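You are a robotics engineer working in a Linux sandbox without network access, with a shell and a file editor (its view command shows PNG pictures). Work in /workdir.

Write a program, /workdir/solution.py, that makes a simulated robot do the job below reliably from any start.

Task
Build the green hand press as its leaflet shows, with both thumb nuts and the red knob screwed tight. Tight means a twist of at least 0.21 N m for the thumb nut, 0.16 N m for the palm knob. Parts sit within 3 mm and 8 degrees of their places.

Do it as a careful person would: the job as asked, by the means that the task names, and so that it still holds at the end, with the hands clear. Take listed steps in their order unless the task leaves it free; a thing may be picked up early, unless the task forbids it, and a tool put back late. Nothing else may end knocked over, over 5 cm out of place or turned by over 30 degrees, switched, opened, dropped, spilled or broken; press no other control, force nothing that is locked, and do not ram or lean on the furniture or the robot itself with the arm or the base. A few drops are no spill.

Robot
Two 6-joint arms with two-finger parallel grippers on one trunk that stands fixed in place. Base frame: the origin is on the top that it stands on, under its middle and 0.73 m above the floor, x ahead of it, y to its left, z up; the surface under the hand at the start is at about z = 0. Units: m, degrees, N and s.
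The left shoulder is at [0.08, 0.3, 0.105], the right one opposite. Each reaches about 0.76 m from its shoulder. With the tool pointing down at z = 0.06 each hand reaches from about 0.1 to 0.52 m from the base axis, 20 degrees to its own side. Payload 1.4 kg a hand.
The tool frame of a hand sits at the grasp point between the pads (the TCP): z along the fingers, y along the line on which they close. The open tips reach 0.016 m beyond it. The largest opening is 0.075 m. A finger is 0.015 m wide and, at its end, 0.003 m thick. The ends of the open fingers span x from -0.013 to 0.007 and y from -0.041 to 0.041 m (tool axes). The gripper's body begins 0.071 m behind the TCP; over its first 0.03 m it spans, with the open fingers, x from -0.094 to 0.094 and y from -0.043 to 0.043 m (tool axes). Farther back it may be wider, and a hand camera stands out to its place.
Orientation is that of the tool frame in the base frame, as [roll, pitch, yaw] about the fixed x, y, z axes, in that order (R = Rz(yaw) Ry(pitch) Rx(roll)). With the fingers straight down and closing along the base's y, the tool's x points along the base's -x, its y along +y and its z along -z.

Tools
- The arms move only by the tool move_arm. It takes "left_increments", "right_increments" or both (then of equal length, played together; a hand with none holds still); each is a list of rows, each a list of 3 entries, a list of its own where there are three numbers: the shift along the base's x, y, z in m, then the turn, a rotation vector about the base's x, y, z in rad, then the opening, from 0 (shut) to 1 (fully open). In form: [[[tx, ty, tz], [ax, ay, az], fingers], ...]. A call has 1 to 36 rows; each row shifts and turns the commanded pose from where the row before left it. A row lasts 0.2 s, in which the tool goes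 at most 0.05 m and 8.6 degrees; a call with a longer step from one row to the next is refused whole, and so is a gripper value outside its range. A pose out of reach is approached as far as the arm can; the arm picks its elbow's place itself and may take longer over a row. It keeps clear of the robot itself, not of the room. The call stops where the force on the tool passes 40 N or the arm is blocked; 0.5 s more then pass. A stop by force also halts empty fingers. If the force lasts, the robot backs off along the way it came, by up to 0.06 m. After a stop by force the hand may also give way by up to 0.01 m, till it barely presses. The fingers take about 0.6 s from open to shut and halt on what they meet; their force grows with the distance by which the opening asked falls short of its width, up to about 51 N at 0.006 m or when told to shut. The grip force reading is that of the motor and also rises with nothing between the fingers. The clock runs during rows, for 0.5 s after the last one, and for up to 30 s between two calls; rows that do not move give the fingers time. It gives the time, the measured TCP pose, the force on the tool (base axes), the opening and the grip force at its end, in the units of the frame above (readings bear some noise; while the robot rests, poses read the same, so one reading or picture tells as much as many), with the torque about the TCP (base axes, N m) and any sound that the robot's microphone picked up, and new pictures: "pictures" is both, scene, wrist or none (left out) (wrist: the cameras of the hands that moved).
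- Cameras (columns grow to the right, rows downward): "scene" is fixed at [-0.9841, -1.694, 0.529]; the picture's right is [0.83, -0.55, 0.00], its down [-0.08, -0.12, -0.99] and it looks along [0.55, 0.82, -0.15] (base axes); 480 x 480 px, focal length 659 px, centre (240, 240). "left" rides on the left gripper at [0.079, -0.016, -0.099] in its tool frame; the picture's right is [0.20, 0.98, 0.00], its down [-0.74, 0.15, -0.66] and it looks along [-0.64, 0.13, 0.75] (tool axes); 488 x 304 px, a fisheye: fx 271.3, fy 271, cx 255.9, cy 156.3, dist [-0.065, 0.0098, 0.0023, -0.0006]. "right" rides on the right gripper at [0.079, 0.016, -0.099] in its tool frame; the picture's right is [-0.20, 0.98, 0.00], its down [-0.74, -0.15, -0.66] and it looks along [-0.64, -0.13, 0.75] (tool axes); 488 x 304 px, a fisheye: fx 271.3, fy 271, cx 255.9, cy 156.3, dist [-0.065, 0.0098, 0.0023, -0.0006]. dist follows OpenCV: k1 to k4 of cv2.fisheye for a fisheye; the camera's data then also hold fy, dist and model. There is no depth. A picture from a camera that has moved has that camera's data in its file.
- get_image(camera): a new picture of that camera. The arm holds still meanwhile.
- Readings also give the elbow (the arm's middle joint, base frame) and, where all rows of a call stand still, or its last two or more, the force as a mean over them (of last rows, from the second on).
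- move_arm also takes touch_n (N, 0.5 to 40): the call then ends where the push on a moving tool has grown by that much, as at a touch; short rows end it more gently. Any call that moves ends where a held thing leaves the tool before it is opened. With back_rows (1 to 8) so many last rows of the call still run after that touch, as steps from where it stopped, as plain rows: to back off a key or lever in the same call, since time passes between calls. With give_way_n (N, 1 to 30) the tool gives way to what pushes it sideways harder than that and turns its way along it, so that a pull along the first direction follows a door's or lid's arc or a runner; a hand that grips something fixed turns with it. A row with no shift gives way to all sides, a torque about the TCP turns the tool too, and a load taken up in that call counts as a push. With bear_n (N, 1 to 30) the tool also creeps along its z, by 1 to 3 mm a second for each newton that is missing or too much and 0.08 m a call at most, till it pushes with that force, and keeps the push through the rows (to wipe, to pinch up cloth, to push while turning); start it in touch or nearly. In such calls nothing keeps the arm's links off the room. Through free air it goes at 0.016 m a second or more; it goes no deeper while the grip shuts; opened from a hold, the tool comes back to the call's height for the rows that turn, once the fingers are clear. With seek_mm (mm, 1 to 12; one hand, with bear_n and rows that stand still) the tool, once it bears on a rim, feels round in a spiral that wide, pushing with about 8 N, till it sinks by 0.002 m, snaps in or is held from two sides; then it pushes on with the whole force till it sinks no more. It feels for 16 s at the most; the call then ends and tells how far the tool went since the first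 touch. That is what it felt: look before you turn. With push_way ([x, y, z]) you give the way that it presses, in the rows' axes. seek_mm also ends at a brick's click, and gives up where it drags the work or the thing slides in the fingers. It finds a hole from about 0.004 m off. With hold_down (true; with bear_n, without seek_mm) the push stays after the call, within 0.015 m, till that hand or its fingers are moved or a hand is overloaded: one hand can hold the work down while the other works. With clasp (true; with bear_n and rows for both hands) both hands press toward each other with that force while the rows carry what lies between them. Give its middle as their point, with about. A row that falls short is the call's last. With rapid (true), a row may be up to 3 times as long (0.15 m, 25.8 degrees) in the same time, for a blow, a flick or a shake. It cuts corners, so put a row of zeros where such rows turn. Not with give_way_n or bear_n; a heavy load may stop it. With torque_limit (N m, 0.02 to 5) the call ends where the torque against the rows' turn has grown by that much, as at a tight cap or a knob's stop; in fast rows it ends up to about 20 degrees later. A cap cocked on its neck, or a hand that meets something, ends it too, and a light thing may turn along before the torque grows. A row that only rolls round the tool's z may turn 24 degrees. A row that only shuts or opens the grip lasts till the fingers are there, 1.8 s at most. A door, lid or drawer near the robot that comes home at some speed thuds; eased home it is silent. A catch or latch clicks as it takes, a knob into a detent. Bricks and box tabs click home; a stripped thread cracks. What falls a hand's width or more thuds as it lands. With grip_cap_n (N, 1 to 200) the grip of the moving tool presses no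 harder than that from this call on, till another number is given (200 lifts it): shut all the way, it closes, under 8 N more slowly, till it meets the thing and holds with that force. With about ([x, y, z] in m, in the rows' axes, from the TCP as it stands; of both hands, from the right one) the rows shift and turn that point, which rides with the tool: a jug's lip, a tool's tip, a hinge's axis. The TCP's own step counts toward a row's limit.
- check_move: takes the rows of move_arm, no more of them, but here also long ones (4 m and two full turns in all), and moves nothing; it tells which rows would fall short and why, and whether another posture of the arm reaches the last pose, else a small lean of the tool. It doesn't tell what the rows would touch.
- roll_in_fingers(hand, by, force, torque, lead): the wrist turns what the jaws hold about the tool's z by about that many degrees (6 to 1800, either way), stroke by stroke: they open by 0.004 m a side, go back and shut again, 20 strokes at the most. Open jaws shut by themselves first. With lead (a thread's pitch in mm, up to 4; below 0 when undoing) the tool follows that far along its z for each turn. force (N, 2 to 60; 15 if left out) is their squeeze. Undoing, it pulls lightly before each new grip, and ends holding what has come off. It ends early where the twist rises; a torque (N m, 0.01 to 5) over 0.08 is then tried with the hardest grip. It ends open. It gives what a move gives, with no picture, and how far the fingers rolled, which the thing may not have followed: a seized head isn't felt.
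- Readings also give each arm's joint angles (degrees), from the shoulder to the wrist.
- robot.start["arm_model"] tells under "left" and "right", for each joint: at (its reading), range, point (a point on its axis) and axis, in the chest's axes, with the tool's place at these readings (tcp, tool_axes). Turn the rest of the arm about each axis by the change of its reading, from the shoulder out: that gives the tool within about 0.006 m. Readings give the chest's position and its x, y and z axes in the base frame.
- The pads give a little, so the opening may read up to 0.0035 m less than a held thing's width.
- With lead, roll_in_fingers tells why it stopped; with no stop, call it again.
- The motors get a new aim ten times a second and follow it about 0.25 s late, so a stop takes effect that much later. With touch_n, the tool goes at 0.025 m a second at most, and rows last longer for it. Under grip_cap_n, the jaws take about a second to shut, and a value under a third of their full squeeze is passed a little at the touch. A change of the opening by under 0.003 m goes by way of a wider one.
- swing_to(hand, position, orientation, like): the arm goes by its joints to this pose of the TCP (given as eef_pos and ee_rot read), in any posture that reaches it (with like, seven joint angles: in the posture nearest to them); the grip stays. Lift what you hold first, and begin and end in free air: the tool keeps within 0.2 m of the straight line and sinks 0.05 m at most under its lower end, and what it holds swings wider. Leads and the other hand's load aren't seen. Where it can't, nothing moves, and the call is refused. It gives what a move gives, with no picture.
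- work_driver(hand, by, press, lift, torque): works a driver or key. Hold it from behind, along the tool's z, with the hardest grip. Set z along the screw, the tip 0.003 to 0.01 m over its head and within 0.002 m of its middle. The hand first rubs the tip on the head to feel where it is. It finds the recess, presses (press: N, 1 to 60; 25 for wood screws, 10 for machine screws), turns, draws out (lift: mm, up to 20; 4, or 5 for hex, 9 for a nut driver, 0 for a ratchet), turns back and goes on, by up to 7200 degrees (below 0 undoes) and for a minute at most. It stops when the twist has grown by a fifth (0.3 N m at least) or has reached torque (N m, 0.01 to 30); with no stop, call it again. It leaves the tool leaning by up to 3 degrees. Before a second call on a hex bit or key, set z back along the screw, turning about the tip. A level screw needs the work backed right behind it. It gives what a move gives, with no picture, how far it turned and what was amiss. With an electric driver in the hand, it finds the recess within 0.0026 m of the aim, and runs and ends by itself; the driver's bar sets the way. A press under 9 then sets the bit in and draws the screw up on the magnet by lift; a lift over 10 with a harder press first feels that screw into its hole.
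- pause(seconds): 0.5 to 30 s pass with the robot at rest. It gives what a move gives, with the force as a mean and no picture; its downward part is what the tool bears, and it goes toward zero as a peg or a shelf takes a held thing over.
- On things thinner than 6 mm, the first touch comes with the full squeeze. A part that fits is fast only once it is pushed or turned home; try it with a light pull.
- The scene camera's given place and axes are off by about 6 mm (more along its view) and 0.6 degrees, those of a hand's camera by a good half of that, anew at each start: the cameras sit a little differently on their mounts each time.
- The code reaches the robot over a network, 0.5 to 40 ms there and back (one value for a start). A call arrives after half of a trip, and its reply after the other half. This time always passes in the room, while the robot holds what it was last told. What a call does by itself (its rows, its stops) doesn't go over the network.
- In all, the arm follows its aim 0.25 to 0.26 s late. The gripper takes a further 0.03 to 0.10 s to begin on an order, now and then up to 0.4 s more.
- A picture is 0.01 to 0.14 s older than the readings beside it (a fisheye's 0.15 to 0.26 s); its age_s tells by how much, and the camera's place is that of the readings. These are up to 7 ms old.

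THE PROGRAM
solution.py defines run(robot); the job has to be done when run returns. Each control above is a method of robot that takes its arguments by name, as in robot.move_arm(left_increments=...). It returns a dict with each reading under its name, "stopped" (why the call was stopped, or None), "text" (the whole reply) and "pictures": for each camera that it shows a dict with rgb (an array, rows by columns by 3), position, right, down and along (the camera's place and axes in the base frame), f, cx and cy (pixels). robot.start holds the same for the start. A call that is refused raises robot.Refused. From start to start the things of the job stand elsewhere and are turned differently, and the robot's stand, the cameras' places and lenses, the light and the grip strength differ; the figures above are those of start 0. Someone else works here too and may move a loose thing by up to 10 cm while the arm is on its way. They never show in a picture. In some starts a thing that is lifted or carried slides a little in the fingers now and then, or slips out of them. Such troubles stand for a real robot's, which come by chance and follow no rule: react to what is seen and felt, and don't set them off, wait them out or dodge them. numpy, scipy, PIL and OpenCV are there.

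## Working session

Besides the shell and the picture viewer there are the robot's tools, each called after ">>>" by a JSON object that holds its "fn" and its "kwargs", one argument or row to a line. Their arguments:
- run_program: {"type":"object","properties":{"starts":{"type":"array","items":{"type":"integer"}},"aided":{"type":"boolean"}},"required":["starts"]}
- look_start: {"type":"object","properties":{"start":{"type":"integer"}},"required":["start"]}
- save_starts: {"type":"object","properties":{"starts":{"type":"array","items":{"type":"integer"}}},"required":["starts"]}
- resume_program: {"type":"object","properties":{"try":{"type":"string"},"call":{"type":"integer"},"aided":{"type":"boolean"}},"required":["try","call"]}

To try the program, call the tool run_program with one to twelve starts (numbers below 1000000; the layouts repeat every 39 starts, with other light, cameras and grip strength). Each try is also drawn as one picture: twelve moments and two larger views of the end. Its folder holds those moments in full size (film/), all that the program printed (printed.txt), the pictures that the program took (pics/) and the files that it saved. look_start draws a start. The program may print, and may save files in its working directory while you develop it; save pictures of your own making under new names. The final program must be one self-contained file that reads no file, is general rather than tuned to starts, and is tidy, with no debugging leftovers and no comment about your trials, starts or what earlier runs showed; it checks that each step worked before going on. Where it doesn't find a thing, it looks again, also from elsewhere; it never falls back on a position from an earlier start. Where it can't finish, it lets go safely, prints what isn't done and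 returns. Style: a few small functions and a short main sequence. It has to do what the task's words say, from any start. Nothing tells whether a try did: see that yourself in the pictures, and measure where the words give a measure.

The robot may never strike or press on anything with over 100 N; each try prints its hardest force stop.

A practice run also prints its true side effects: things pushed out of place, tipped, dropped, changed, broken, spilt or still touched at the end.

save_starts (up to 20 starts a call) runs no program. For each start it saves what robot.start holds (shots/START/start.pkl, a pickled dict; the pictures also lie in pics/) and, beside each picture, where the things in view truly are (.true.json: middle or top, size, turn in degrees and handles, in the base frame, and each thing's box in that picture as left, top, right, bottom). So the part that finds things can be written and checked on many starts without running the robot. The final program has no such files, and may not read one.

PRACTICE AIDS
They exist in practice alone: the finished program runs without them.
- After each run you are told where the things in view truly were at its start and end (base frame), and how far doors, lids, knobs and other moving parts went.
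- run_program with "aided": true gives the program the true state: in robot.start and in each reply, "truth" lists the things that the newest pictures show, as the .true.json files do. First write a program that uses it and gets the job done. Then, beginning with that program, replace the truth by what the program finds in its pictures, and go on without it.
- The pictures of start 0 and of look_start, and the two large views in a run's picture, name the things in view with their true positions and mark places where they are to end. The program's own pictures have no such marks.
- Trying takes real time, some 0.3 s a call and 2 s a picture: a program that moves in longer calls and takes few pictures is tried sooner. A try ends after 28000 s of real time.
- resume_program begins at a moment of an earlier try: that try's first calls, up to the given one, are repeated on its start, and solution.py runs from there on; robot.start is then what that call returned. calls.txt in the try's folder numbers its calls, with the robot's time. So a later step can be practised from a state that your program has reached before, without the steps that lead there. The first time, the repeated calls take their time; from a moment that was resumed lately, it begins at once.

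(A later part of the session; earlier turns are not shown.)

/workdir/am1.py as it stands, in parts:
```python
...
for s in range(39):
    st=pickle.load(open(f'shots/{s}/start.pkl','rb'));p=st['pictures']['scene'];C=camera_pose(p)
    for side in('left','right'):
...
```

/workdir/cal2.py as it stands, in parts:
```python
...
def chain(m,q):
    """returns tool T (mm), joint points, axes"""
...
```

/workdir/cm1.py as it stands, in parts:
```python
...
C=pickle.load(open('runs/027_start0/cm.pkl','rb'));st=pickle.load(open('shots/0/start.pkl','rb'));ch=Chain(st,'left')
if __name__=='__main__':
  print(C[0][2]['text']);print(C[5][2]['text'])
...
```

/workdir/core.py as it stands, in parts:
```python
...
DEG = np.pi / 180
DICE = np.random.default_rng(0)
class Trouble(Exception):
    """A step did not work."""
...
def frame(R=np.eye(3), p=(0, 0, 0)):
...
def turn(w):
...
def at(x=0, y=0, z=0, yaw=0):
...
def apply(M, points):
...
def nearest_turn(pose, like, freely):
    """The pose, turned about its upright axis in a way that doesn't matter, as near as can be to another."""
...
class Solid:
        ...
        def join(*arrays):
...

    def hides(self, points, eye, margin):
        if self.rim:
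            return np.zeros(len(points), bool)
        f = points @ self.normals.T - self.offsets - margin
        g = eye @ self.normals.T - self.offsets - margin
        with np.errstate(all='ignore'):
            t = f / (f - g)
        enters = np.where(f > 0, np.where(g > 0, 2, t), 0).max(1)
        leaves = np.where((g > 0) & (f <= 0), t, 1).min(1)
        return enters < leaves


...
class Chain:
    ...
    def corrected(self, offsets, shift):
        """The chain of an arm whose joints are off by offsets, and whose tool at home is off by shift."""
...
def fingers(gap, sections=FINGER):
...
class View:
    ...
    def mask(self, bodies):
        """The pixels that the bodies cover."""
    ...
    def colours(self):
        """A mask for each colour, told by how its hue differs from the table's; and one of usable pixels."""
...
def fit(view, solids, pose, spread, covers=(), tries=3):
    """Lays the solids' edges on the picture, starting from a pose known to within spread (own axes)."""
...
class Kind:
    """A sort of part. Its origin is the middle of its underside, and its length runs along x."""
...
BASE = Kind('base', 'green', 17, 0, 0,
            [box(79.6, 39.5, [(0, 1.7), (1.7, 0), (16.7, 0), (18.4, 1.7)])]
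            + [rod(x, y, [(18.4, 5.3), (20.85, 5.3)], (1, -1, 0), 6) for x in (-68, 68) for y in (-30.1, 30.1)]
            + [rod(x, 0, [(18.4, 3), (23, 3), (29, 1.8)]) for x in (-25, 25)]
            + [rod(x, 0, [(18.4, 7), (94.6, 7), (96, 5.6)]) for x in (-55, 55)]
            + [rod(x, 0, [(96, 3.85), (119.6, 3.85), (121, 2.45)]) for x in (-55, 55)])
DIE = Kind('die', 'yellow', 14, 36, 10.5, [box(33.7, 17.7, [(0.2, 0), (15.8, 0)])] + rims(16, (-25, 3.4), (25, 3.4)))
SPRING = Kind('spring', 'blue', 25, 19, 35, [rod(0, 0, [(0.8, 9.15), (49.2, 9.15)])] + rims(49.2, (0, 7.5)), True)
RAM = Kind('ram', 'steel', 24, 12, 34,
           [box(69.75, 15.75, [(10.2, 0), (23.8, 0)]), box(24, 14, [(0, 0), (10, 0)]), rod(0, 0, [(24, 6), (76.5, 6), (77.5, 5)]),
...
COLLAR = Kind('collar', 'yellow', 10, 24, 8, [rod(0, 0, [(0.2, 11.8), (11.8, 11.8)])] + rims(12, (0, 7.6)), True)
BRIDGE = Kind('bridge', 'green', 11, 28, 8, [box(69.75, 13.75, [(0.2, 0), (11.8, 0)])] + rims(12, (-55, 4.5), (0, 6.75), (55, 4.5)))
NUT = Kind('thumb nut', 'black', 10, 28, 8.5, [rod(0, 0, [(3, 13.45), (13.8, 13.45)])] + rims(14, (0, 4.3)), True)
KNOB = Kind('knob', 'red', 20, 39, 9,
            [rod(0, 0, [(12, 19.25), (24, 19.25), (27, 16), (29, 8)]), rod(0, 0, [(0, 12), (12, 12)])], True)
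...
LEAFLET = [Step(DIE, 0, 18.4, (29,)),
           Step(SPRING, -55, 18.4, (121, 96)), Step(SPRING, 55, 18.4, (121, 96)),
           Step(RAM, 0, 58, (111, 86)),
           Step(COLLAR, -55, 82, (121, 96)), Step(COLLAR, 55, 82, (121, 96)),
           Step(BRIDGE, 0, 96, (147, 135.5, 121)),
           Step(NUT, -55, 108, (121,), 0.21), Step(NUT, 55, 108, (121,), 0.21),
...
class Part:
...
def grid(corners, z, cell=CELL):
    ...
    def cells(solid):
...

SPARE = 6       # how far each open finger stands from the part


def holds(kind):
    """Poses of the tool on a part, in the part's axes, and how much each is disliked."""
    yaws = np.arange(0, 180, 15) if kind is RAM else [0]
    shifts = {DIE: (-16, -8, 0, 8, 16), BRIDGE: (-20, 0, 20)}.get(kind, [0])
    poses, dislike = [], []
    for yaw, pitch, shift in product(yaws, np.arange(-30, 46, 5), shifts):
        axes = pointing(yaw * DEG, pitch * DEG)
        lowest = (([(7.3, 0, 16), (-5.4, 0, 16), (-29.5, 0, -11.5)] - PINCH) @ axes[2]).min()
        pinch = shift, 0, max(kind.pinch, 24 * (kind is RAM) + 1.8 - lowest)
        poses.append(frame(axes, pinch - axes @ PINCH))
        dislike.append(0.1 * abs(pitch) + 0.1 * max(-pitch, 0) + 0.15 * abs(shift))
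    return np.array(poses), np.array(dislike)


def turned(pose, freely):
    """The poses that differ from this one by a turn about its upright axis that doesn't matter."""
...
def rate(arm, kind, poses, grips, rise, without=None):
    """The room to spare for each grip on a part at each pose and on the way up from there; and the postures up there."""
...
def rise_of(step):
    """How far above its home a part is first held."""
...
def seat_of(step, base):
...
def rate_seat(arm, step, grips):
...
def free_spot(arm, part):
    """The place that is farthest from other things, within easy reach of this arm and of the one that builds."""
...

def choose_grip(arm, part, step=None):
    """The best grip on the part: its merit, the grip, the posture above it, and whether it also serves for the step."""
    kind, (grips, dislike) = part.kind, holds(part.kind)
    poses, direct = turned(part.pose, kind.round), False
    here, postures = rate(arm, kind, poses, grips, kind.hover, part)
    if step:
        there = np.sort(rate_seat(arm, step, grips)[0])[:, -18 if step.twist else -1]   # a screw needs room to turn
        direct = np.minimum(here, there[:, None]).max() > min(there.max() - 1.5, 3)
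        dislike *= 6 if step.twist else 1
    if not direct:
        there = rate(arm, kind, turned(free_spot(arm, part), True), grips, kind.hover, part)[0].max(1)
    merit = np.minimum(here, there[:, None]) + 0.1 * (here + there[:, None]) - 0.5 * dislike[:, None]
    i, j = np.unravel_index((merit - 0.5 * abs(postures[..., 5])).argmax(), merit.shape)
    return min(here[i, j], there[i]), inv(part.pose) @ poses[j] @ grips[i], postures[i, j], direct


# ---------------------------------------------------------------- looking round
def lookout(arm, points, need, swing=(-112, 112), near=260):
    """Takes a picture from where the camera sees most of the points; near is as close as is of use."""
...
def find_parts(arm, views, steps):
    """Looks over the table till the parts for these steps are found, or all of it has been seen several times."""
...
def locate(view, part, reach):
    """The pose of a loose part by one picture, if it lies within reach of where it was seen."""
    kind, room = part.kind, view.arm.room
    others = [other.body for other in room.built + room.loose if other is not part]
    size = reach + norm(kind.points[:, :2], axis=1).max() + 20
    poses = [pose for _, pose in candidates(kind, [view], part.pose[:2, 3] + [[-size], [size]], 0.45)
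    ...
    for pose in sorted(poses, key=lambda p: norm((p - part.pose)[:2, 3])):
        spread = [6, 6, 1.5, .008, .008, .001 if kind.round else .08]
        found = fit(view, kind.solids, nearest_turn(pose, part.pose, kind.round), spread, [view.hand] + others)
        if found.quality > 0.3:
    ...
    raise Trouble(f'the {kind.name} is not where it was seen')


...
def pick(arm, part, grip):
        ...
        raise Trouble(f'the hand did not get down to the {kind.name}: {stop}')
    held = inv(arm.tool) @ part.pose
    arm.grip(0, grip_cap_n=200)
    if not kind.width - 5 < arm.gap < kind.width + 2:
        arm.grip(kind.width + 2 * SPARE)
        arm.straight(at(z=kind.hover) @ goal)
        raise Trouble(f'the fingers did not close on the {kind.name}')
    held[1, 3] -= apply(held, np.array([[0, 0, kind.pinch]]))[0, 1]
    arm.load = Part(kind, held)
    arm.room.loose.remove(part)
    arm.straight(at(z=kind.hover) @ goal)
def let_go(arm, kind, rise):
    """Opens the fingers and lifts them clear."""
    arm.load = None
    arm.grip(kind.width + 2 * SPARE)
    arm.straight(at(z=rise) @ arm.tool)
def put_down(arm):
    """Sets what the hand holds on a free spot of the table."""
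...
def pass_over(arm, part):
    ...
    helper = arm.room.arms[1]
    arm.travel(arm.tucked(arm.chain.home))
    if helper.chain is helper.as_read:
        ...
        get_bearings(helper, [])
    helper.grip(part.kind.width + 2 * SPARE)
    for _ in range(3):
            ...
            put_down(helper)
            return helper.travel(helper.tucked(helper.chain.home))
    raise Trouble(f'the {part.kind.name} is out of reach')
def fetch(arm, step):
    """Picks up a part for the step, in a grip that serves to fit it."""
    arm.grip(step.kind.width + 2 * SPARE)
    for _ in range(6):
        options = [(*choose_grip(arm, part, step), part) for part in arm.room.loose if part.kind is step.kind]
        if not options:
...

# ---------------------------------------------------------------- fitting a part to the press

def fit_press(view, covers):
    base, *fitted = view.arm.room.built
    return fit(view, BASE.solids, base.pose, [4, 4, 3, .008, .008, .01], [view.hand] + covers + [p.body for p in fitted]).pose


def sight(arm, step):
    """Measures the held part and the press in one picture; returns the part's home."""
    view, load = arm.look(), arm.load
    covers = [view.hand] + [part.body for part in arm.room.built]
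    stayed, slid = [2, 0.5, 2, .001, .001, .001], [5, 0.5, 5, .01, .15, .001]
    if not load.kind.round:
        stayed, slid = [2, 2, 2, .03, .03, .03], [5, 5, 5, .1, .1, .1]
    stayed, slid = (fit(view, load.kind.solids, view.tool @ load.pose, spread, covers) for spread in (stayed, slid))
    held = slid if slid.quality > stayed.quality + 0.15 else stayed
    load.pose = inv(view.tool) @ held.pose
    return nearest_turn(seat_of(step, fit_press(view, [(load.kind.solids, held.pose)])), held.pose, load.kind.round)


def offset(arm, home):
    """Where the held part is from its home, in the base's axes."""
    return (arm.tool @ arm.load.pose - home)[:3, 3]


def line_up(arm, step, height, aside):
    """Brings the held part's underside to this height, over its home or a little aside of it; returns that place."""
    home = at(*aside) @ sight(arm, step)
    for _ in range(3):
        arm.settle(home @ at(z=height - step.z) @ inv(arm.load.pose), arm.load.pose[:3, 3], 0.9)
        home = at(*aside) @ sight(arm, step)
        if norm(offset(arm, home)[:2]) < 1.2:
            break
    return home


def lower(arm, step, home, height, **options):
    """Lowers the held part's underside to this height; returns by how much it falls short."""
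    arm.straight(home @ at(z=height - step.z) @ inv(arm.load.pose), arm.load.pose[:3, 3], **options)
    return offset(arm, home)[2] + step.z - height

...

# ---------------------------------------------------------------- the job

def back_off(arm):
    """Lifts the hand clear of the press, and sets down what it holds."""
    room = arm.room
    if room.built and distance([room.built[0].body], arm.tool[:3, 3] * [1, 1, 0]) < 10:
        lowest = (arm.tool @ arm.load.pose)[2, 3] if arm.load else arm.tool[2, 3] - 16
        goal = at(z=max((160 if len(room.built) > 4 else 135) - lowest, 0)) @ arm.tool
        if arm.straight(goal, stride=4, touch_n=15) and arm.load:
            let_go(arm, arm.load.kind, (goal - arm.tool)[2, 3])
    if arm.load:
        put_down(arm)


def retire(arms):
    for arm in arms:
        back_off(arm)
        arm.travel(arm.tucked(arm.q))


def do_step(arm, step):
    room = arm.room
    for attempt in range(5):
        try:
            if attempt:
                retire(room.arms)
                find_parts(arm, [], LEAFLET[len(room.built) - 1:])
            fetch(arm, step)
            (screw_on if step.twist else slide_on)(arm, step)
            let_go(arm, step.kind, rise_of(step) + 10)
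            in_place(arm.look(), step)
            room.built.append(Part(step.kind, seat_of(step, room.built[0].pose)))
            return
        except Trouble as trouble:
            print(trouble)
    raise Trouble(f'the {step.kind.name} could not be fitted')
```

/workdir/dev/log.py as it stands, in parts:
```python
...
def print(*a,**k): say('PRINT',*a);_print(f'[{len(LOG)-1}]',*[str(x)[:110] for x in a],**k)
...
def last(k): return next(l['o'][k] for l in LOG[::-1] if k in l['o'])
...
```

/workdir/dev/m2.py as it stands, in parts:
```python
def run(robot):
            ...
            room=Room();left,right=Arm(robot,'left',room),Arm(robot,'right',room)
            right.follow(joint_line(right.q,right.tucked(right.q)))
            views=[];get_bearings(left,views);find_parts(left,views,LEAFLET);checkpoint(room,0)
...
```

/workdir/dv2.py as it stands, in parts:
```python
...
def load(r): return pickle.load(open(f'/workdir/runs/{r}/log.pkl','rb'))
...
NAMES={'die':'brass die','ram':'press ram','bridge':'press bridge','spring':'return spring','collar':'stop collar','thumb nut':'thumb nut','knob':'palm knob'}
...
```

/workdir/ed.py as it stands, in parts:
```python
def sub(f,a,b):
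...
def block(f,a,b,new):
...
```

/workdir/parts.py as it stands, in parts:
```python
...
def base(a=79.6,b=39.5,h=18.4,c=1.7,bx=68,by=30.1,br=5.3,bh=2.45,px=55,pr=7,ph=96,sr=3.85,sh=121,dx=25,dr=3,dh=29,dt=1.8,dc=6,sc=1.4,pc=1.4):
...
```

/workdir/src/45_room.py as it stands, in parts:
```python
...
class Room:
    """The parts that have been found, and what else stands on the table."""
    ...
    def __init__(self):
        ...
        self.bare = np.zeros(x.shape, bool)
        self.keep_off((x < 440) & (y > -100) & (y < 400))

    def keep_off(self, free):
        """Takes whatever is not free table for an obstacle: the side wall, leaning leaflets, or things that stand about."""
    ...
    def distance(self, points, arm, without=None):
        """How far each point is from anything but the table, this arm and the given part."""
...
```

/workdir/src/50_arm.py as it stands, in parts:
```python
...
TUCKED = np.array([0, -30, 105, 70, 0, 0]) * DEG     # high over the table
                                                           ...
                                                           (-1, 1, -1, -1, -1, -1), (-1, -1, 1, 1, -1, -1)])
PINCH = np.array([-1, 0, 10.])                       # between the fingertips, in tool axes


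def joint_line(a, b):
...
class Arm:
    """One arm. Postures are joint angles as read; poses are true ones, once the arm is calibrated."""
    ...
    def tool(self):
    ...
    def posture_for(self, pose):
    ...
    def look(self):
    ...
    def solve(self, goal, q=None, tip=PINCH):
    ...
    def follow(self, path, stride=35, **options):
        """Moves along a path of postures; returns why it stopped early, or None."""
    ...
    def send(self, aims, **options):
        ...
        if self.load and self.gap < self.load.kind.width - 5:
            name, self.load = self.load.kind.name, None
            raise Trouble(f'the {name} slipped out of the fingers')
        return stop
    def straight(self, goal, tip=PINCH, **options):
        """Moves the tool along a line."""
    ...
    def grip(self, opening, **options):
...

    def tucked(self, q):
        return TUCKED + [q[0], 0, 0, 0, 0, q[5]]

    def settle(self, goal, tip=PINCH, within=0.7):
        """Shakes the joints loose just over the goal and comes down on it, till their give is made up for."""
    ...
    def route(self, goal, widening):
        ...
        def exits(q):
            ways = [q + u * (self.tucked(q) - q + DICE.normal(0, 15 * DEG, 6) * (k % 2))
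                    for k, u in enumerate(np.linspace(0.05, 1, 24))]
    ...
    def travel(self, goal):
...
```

```bash
cd /workdir; export OMP_NUM_THREADS=1; python3 - <<'E'
from ed import *
sub('src/10_geom.py','''    def hides(self, points, eye, margin):''','''    def moved(self, M):
        other, R = copy(self), M[:3, :3]
        other.corners, other.starts, other.ends = (apply(M, p) for p in (self.corners, self.starts, self.ends))
        other.normals, *other.beside = (n @ R.T for n in (self.normals, *self.beside))
        other.offsets = self.offsets + other.normals @ M[:3, 3]
        return other

    def hides(self, points, eye, margin):''')
f='src/40_parts.py'
sub(f,"RAM = Kind('ram'","""LYING = frame(turn([0, np.pi / 2, 0]), (-25, 0, 9.3))
FALLEN = Kind('spring', 'blue', 10, 19, 8, [SPRING.solids[0].moved(LYING)])
RAM = Kind('ram'""")
sub('src/45_room.py',"(y < 400))","(y < 430))")
f='src/50_arm.py'
sub(f,'''            name, self.load = self.load.kind.name, None
            raise Trouble(f'the {name} slipped out of the fingers')''','''            kind, self.load = self.load.kind, None
            self.open_for(kind)
            raise Trouble(f'the {kind.name} slipped out of the fingers')''')
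sub(f,'''    def tucked(self, q):
        return TUCKED + [q[0], 0, 0, 0, 0, q[5]]
''','''    def open_for(self, kind):
        self.grip(kind.width + 2 * SPARE)
''')
sub(f,"            ways = [q + u * (self.tucked(q) - q + DICE","            tucked = TUCKED + [q[0], 0, 0, 0, 0, q[5]]\n            ways = [q + u * (tucked - q + DICE")
sub(f,"PINCH = np.array([-1, 0, 10.])                       # between the fingertips, in tool axes\n","PINCH = np.array([-1, 0, 10.])                       # between the fingertips, in tool axes\nSPARE = 6                                            # how far each open finger stands from a part\n")
f='src/60_plan.py'
sub(f,"SPARE = 6       # how far each open finger stands from the part\n\n\n","")
sub(f,"BRIDGE: (-20, 0, 20)}","BRIDGE: (-20, 0, 20), FALLEN: [16]}")
block(f,"def choose_grip",None,'''def choose_grip(arm, part, step=None):
    """The best grip on the part: its merit, the grip, the posture above it, and whether it also serves for the step."""
    kind, (grips, dislike) = part.kind, holds(part.kind)
    poses, direct = turned(part.pose, kind.round), False
    here, postures = rate(arm, kind, poses, grips, kind.hover, part)
    if step and kind is step.kind:
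        there = rate_seat(arm, step, grips)[0].max(1) - 4 * kind.round * (dislike - 2).clip(0)
        direct = np.minimum(here, there[:, None]).max() > min(there.max() - 1.5, 3)
    if not direct:
        spots = turned(free_spot(arm, part), True) @ (inv(LYING) if kind is FALLEN else np.eye(4))
        there = rate(arm, kind, spots, grips, kind.hover, part)[0].max(1)
    merit = np.minimum(here, there[:, None]) + 0.1 * (here + there[:, None]) - 0.7 * dislike[:, None]
    i, j = np.unravel_index((merit - 0.5 * abs(postures[..., 5])).argmax(), merit.shape)
    return min(here[i, j], there[i]), inv(part.pose) @ poses[j] @ grips[i], postures[i, j], direct

''')
f='src/80_work.py'
sub(f,"spread = [6, 6, 1.5,","spread = [6, 6, 3.5,")
sub(f,'''    held = inv(arm.tool) @ part.pose
''','''    held = inv(arm.tool) @ nearest_turn(part.pose, arm.tool, True) if kind.round else inv(arm.tool) @ part.pose
''')
sub(f,'''        arm.grip(kind.width + 2 * SPARE)
        arm.straight(at(z=kind.hover) @ goal)''','''        arm.open_for(kind)
        arm.straight(at(z=kind.hover) @ goal)''')
sub(f,"    arm.load = Part(kind, held)\n","    arm.load = Part(SPRING, held @ LYING) if kind is FALLEN else Part(kind, held)\n")
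sub(f,"    arm.load = None\n    arm.grip(kind.width + 2 * SPARE)","    arm.load = None\n    arm.open_for(kind)")
sub(f,"    arm.travel(arm.tucked(arm.chain.home))","    arm.travel(TUCKED)")
sub(f,"helper.grip(part.kind.width + 2 * SPARE)","helper.open_for(part.kind)")
sub(f,"helper.tucked(helper.chain.home)","TUCKED")
sub(f,"    arm.grip(step.kind.width + 2 * SPARE)","    arm.open_for(step.kind)")
sub(f,"if part.kind is step.kind]","if part.kind.name == step.kind.name]")
open('src/85_fit.py','w').write('''
# ---------------------------------------------------------------- fitting a part to the press

def fit_press(view, covers):
    """The base's pose by one picture, in which the covers hide some of the press."""
    base, *fitted = view.arm.room.built
    solids = [s.moved(inv(base.pose) @ p.pose) for p in [base] + fitted if not p.kind.round for s in p.kind.solids]
    covers = [view.hand] + covers + [p.body for p in fitted if p.kind.round]
    return fit(view, solids, base.pose, [4, 4, 3, .008, .008, .01], covers).pose


def fit_load(view, load):
    """Where the held part is: about where it was, unless the picture shows clearly that it has slid in the fingers."""
    covers = [view.hand] + [part.body for part in view.arm.room.built]
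    firm, loose = [2, 2, 2, .03, .03, .03], [5, 5, 5, .1, .1, .1]
    if load.kind.round:
        firm, loose = [2, 0.5, 2, .001, .001, .001], [5, 0.5, 5, .01, .15, .001]
    stayed = fit(view, load.kind.solids, view.tool @ load.pose, firm, covers)
    slides = [(0, 0, 0)] + list(product((-6, 6), (-4, 4), (-0.1, 0.1))) * int(stayed.quality < 0.62)
    slid = max((fit(view, load.kind.solids, view.tool @ frame(turn([0, tilt, 0]), (x, 0, z)) @ load.pose, loose, covers, 1)
                for x, z, tilt in slides), key=lambda f: f.quality)
    return slid.pose if slid.quality > stayed.quality + 0.12 else stayed.pose


def sight(arm, step):
    """Measures the held part and the press in one picture; returns the part's home."""
    view = arm.look()
    held = fit_load(view, arm.load)
    arm.load.pose = inv(view.tool) @ held
    return nearest_turn(seat_of(step, fit_press(view, [(step.kind.solids, held)])), held, step.kind.round)


def offset(arm, home):
    """Where the held part is from its home."""
    return (arm.tool @ arm.load.pose - home)[:3, 3]


def line_up(arm, step, home, height, aside):
    """Brings the held part's underside to this height, a little aside of its home; returns that home as last seen."""
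    for _ in range(3):
        arm.settle(at(*aside) @ home @ at(z=height - step.z) @ inv(arm.load.pose), arm.load.pose[:3, 3], 0.9)
        home = sight(arm, step)
        if norm((offset(arm, home) - aside)[:2]) < 1.2:
            break
    return home


def lower(arm, step, home, height, **options):
    """Lowers the held part's underside to this height; returns by how much it falls short."""
    arm.straight(home @ at(z=height - step.z) @ inv(arm.load.pose), arm.load.pose[:3, 3], **options)
    return offset(arm, home)[2] + step.z - height


def next_aside(misses):
    """Where a hole most likely is, from where it was seen, given the places where it was not."""
    spots = grid([(-6, -6), (6.1, 6.1)], 0, 0.25)
    chance = np.exp(-norm(spots, axis=-1) / 1.2)
    for miss in misses:
        chance *= 1 - 0.85 * np.exp(-(norm((spots - miss)[..., :2], axis=-1) / 1.4) ** 4)
    return spots.reshape(-1, 3)[cv2.GaussianBlur(chance, (0, 0), 3).argmax()]


def pass_gate(arm, step, home, gate):
    """Lowers the held part past a place where it can catch; if it does, tries again a little aside.

    A part that has caught is at a known height, which tells how far off the camera is along its line of sight.
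    A screwed part goes in only a short way, so it is first made to catch.
    """
    misses, drifts, through = [], [], gate - 5.2
    for attempt in range(20):
        probing = step.twist > 0 and attempt == 0
        aside = next_aside(misses) + (np.median(drifts, 0) if drifts else 5 * probing * arm.tool[:3, 1])
        home = line_up(arm, step, home, gate + 3, aside)
        if lower(arm, step, at(*aside) @ home, gate - 4, stride=2) < 3 or step.twist:
            lower(arm, step, at(*aside) @ home, gate - 8, stride=2)
        seen = offset(arm, sight(arm, step))
        if seen[2] + step.z < through and not probing:
            return at(*aside) @ home
        ray = (arm.tool @ arm.load.pose - arm.view.pose)[:3, 3]
        drifts.append(ray / ray[2] * np.clip(seen[2] + step.z - gate, -5, 4))
        misses.append(seen - drifts[-1])
        through = gate + np.median(drifts, 0)[2] - 2.8
        lower(arm, step, at(*aside) @ home, gate + 6)
    raise Trouble(f'the {step.kind.name} did not go on')


def put_on(arm, step):
    """Slides the held part down to its home, or stands it on the start of its thread."""
    (spare,), (postures,) = rate_seat(arm, step, inv(arm.load.pose)[None])
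    arm.travel(postures[(spare - 2 * abs(postures[:, 5])).argmax()])
    home = sight(arm, step)
    for gate in step.gates:
        home = pass_gate(arm, step, home, gate)
    if step.z < gate - 12 and not step.twist:
        lower(arm, step, home, step.z - 3, stride=4, touch_n=15)
        if norm(offset(arm, sight(arm, step))) > 8:
            raise Trouble(f'the {step.kind.name} did not go home')
    let_go(arm, step.kind, rise_of(step) + 10)


def on_press(view, step, play):
    """The step's home by this picture, if it shows the part there or at most play above; else None."""
    kind, built = step.kind, [part.body for part in view.arm.room.built]
    home = seat_of(step, fit_press(view, [(kind.solids, seat_of(step, built[0][1]) @ at(z=play / 2))]))
    spread = [1, 1, 4, .01, .01, .001 if kind.round else .01]
    found = max((fit(view, kind.solids, home @ at(z=z), spread, [view.hand] + built) for z in range(0, play, 4)),
                key=lambda f: f.quality)
    shown = (view.mask([(kind.solids[:1], found.pose)]) > 0) & (view.mask([view.hand]) == 0)
    coloured = view.colours[kind.colour][shown].sum() / (shown.sum() + 1)
    if found.quality > 0.4 and coloured > 0.3 and norm((found.pose - home)[:3, 3]) < play:
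        return home


# ---------------------------------------------------------------- screwing

HOLD = 3                # how much higher than its grip at home the fingers take a screwed part
TWIST_DOUBT = 0.27      # N m that the joints' friction may add to the reading


def longest_stroke(arm, step):
    """The grip in which the hand can turn the part farthest, the posture to start from, and that angle in degrees."""
    grips, dislike = holds(step.kind)
    seats = turned(seat_of(step, arm.room.built[0].pose) @ at(z=HOLD), True)
    spare, postures = rate(arm, step.kind, seats, grips, 4)
    good = (spare > min(spare.max() - 3, 4)) & (abs(postures[..., 5]) < 108 * DEG)
    runs = np.cumprod([np.roll(good, k, 1) for k in range(22)], axis=0).sum(0)
    i, j = np.unravel_index((runs - 5 * dislike[:, None] - abs(postures[..., 5])).argmax(), runs.shape)
    return grips[i], postures[i, j], 10 * (runs[i, j] - 1)


class Screwing:
    """A part that stands on its thread, and the hand that turns it. Angles are degrees, clockwise."""

    def __init__(self, arm, step):
        self.arm, self.kind = arm, step.kind
        self.grip, posture, self.stroke = longest_stroke(arm, step)
        arm.room.loose.append(Part(step.kind, seat_of(step, arm.room.built[0].pose) @ at(z=8)))
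        arm.open_for(step.kind)
        arm.travel(arm.solve(at(z=38) @ arm.chain.tool(posture), posture)[0])
        arm.room.loose.pop()
        home = on_press(arm.look(), step, 13)
        if home is None:
            raise Trouble(f'the {step.kind.name} is not on its thread')
        self.axis = nearest_turn(home @ at(z=HOLD), arm.chain.tool(posture) @ inv(self.grip), True)
        if arm.settle(self.axis @ self.grip, within=1):
            raise Trouble(f'the hand did not get down to the {step.kind.name}')

    def swivel(self, angle, press=0, **options):
        pose = inv(self.axis) @ self.arm.tool @ inv(self.grip)
        now = (70 - np.arctan2(pose[1, 0], pose[0, 0]) / DEG) % 360 - 70, pose[2, 3]
        goals = [self.axis @ at(z=z, yaw=-a * DEG) @ self.grip for a, z in np.linspace(now, (angle, -press), 25)]
        return self.arm.follow(self.arm.solve(np.array(goals))[0], **options)

    def take_hold(self, force):
        self.arm.open_for(self.kind)
        self.swivel(0, stride=120, rapid=True)
        self.arm.grip(0, grip_cap_n=force)
        if abs(self.arm.gap - self.kind.width) > 5:
            raise Trouble(f'the fingers did not close on the {self.kind.name}')

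    def run_down(self):
        """One quick stroke with a light grip; tells whether it met resistance."""
        self.take_hold(22)
        return self.swivel(self.stroke, press=2.5, stride=120, rapid=True, torque_limit=0.13)

    def tighten(self, twist):
        """Turns on in small steps with the hardest grip; tells whether the twist was reached."""
        self.take_hold(200)
        for angle in range(2, 60, 2):
            if self.swivel(angle, stride=40) or (angle > 20 and self.arm.torque[2] < 0.1):
                return False
            if self.arm.torque[2] > twist + TWIST_DOUBT:
                return True


def screw_down(arm, step):
    screwing = Screwing(arm, step)
    for turns in np.arange(0, 10, screwing.stroke / 360):
        if (screwing.run_down() or turns > 7) and screwing.tighten(step.twist):
            return let_go(arm, step.kind, 38)
    raise Trouble(f'the {step.kind.name} did not get tight')
''')
open('src/90_main.py','w').write('''

# ---------------------------------------------------------------- the job

def back_off(arm):
    """Lifts the hand clear of the press, and sets down what it holds."""
    room = arm.room
    if not arm.load and arm.gap > arm.opening + 5:
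        arm.grip(min(arm.gap + 2 * SPARE, 75))
    if room.built and distance([room.built[0].body], arm.tool[:3, 3] * [1, 1, 0]) < 10:
        lowest = (arm.tool @ arm.load.pose)[2, 3] if arm.load else arm.tool[2, 3] - 16
        goal = at(z=max((180 if len(room.built) > 4 else 135) - lowest, 0)) @ arm.tool
        if arm.straight(goal, stride=4, touch_n=15) and arm.load:
            let_go(arm, arm.load.kind, (goal - arm.tool)[2, 3])
    if arm.load:
        put_down(arm)


def retire(arms):
    for arm in arms[::-1]:
        back_off(arm)
        arm.travel(TUCKED)


def take_stock(arm, step):
    """After a mishap, looks whether the step's part is on the press; if not, where all loose things lie now."""
    room = arm.room
    retire(room.arms)
    points = apply(seat_of(step, room.built[0].pose), step.kind.points)
    for swing in (-112, -20), (20, 112):
        if on_press(lookout(arm, points, 1, swing, 170), step, 13 if step.twist else 4) is not None:
            return True
    find_parts(arm, [], LEAFLET[len(room.built) - 1:])
    return False


def do_step(arm, step):
    for attempt in range(8):
        try:
            if not (attempt and take_stock(arm, step)):
                fetch(arm, step)
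                put_on(arm, step)
            if step.twist:
                screw_down(arm, step)
            if on_press(arm.look(), step, 4) is None:
                raise Trouble(f'the {step.kind.name} is not seen at its home')
            return arm.room.built.append(Part(step.kind, seat_of(step, arm.room.built[0].pose)))
        except Trouble as trouble:
            print(trouble)
    raise Trouble(f'the {step.kind.name} could not be fitted')
''')
sub('dev/m2.py',"right.tucked(right.q)","TUCKED")
E
cat > mock.py <<'E'
# kinematic dry run of the planner on synthetic rooms
import sys,json,time
from dv2 import *
import core
from core import *
K={NAMES[k.name]:k for k in(DIE,SPRING,RAM,COLLAR,BRIDGE,NUT,KNOB)}
OUT=[]
def send(s,aims,**o):
    for a in aims: s.q=s.posture_for(a)
    s.aim=aims[-1];s.gap=s.opening or s.width;s.torque=[0,0,1]
def open_for(s,k): s.width=k.width;s.grip(k.width+12)
Arm.send=send;Arm.look=lambda s:s;Arm.open_for=open_for
core.locate=lambda v,p,r:p.pose
core.sight=lambda arm,step:nearest_turn(seat_of(step,arm.room.built[0].pose),arm.tool@arm.load.pose,step.kind.round)
def pass_gate(arm,step,home,gate): lower(arm,step,home,gate-6);return home
core.pass_gate=pass_gate
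core.on_press=lambda arm,step,play:seat_of(step,arm.room.built[0].pose)
Screwing.run_down=lambda s:OUT.append(f'stroke{s.stroke}/{pitch_of(s.grip)}') or True
Screwing.tighten=lambda s,t:True
def bearings(arm,v): arm.chain=arm.as_read.corrected(rng.normal(size=6)*np.array([.2,.2,.2,2.2,1.5,3])*DEG,np.zeros(3))
core.get_bearings=bearings
def pitch_of(g): return round(np.arctan2(-g[2,0],-g[2,2])/DEG)
_cg=core.choose_grip
def cg(arm,part,step=None):
    r=_cg(arm,part,step);part.last=r;return r
core.choose_grip=cg
_pick=core.pick
def pk(arm,part,grip): OUT.append(f"{arm.side[0].upper() if arm.side=='right' else ''}{part.kind.name[-4:]}{part.last[0]:.0f}/{pitch_of(grip)}{'' if part.last[3] else '>'}");_pick(arm,part,grip)
core.pick=pk
def make(s):
    global rng
    rng=np.random.default_rng(s+SEED);st=pickle.load(open(f'shots/{s}/start.pkl','rb'));th={}
    for f in glob.glob(f'shots/{s}/pics/*.true.json'):
        for x in json.load(open(f))['things']: th[(x['name'],tuple(x['centre']))]=x
    class F: start=st
    room=Room();left,right=Arm(F,'left',room),Arm(F,'right',room);bearings(left,0)
    d=np.array([x['centre'] for x in th.values() if x['name']=='separator drum'][0])*1000;base=at(d[0]-106,d[1]+442,0,np.pi/2);room.built=[Part(BASE,base)]
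    free=room.cells[...,1]<d[1]+754;P=lambda x:at(*np.array(x['centre'][:2])*1000,0,x['yaw']*DEG)
    if not any(x['name']=='hand press leaflet' for x in th.values()): th[0]=dict(name='leaflet',centre=[(d[0]+170)/1000,(d[1]+442)/1000],yaw=-90,size=[.42,.193,0])
    for x in th.values():
        if x['name'] in K: room.loose.append(Part(K[x['name']],P(x)))
        else:
            l=apply(inv(P(x)),room.cells);free&=~((abs(l[...,:2])<np.array(x['size'][:2])*500+5).all(-1))
            if 'leaflet' in x['name']: free&=~((abs(l[...,0])<215)&(l[...,1]>0))
    free&=room.cells[...,0]<720;room.keep_off(free);room.floor=15;right.q=TUCKED.copy();right.aim=right.as_read.tool(right.q)
    return room
SEED=int(os.environ.get('SEED',0))
if __name__=='__main__':
  for s in map(int,sys.argv[1:]):
    room=make(s);left=room.arms[0];OUT.clear();t=time.time()
    for step in LEAFLET:
        try:
            fetch(left,step);put_on(left,step)
            if step.twist: screw_down(left,step)
        except Trouble as e:
            OUT.append(f'!!{e}{[p.pose[:2,3].round() for p in room.loose if p.kind is step.kind]}');left.load=None;left.q=TUCKED.copy();left.aim=left.as_read.tool(left.q)
            if 'no good' in str(e) or 'reach' in str(e): room.loose.remove([p for p in room.loose if p.kind is step.kind][0])
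        room.built.append(Part(step.kind,seat_of(step,room.built[0].pose)))
    print(s,' '.join(OUT),f'{time.time()-t:.0f}s',flush=True)
E
./build.sh dev/m2.py; python3 mock.py 0 20
```

```text
0 die12/-20> die3/20 ring9/-5 ring9/-5 ram12/5 llar6/0 llar6/0 idge12/35  nut7/0 stroke210/0  nut7/0 stroke210/0 knob12/5 stroke210/0 37s
20 die3/-30> die7/20 ring9/-5 ring9/-5 ram12/0 llar6/0 llar6/0 Ridge12/0> idge12/0  nut7/0 stroke210/0  nut7/0 stroke210/0 knob12/-5 stroke210/0 44s
```

```bash
cd /workdir && ls && wc -l src/*.py dev/*.py && cat build.sh
```

```text
__pycache__
a.py
am1.py
build.sh
cal1.py
cal2.py
cal3.py
cal4.py
cal5.py
cm1.py
cm2.py
col.py
core.py
det1.py
det2.py
dev
dev_head.py
dv.py
dv2.py
ed.py
ef.py
ev1.py
far.py
fb2.py
fb3.py
fing2.py
fingers.py
fitbase.py
fl1.py
fl2.py
fl3.py
fl4.py
fl5.py
kin.py
lag.py
lag2.py
lay.py
lg.sh
mock.py
mont.py
old
parts.py
pics
runs
shots
show.py
solution.py
src
start0
surv0.py
t1.py
t2.py
t3.py
t4.py
t5.py
t6.py
t7.py
tmp
tr.py
tri.py
v1.py
  139 src/10_geom.py
  100 src/20_kin.py
  181 src/30_view.py
  176 src/40_parts.py
   44 src/45_room.py
  179 src/50_arm.py
   72 src/60_plan.py
   94 src/70_look.py
  110 src/80_work.py
  181 src/85_fit.py
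   50 src/90_main.py
   17 dev/cm.py
   92 dev/log.py
   13 dev/m1.py
   14 dev/m2.py
   43 dev/s1.py
   43 dev/s2.py
   19 dev/s3.py
   15 dev/sid.py
   11 dev/survey.py
 1593 total
#!/bin/bash
# build.sh [dev main [state file]]  -> solution.py ; core.py = importable core
cd /workdir
cat src/[1-8]*.py src/90*.py > core.py
if [ -n "$1" ]; then
 cat core.py dev/log.py > solution.py
 if [ -n "$2" ]; then echo "STATE=pickle.loads(base64.b64decode('$(base64 -w0 $2)'));CALL0=$(basename $2 .pkl | sed 's/.*_//')" >> solution.py; else echo "STATE=None;CALL0=0" >> solution.py; fi
 cat $1 >> solution.py
else cat core.py src/99*.py > solution.py; fi
python3 -m py_compile solution.py
```

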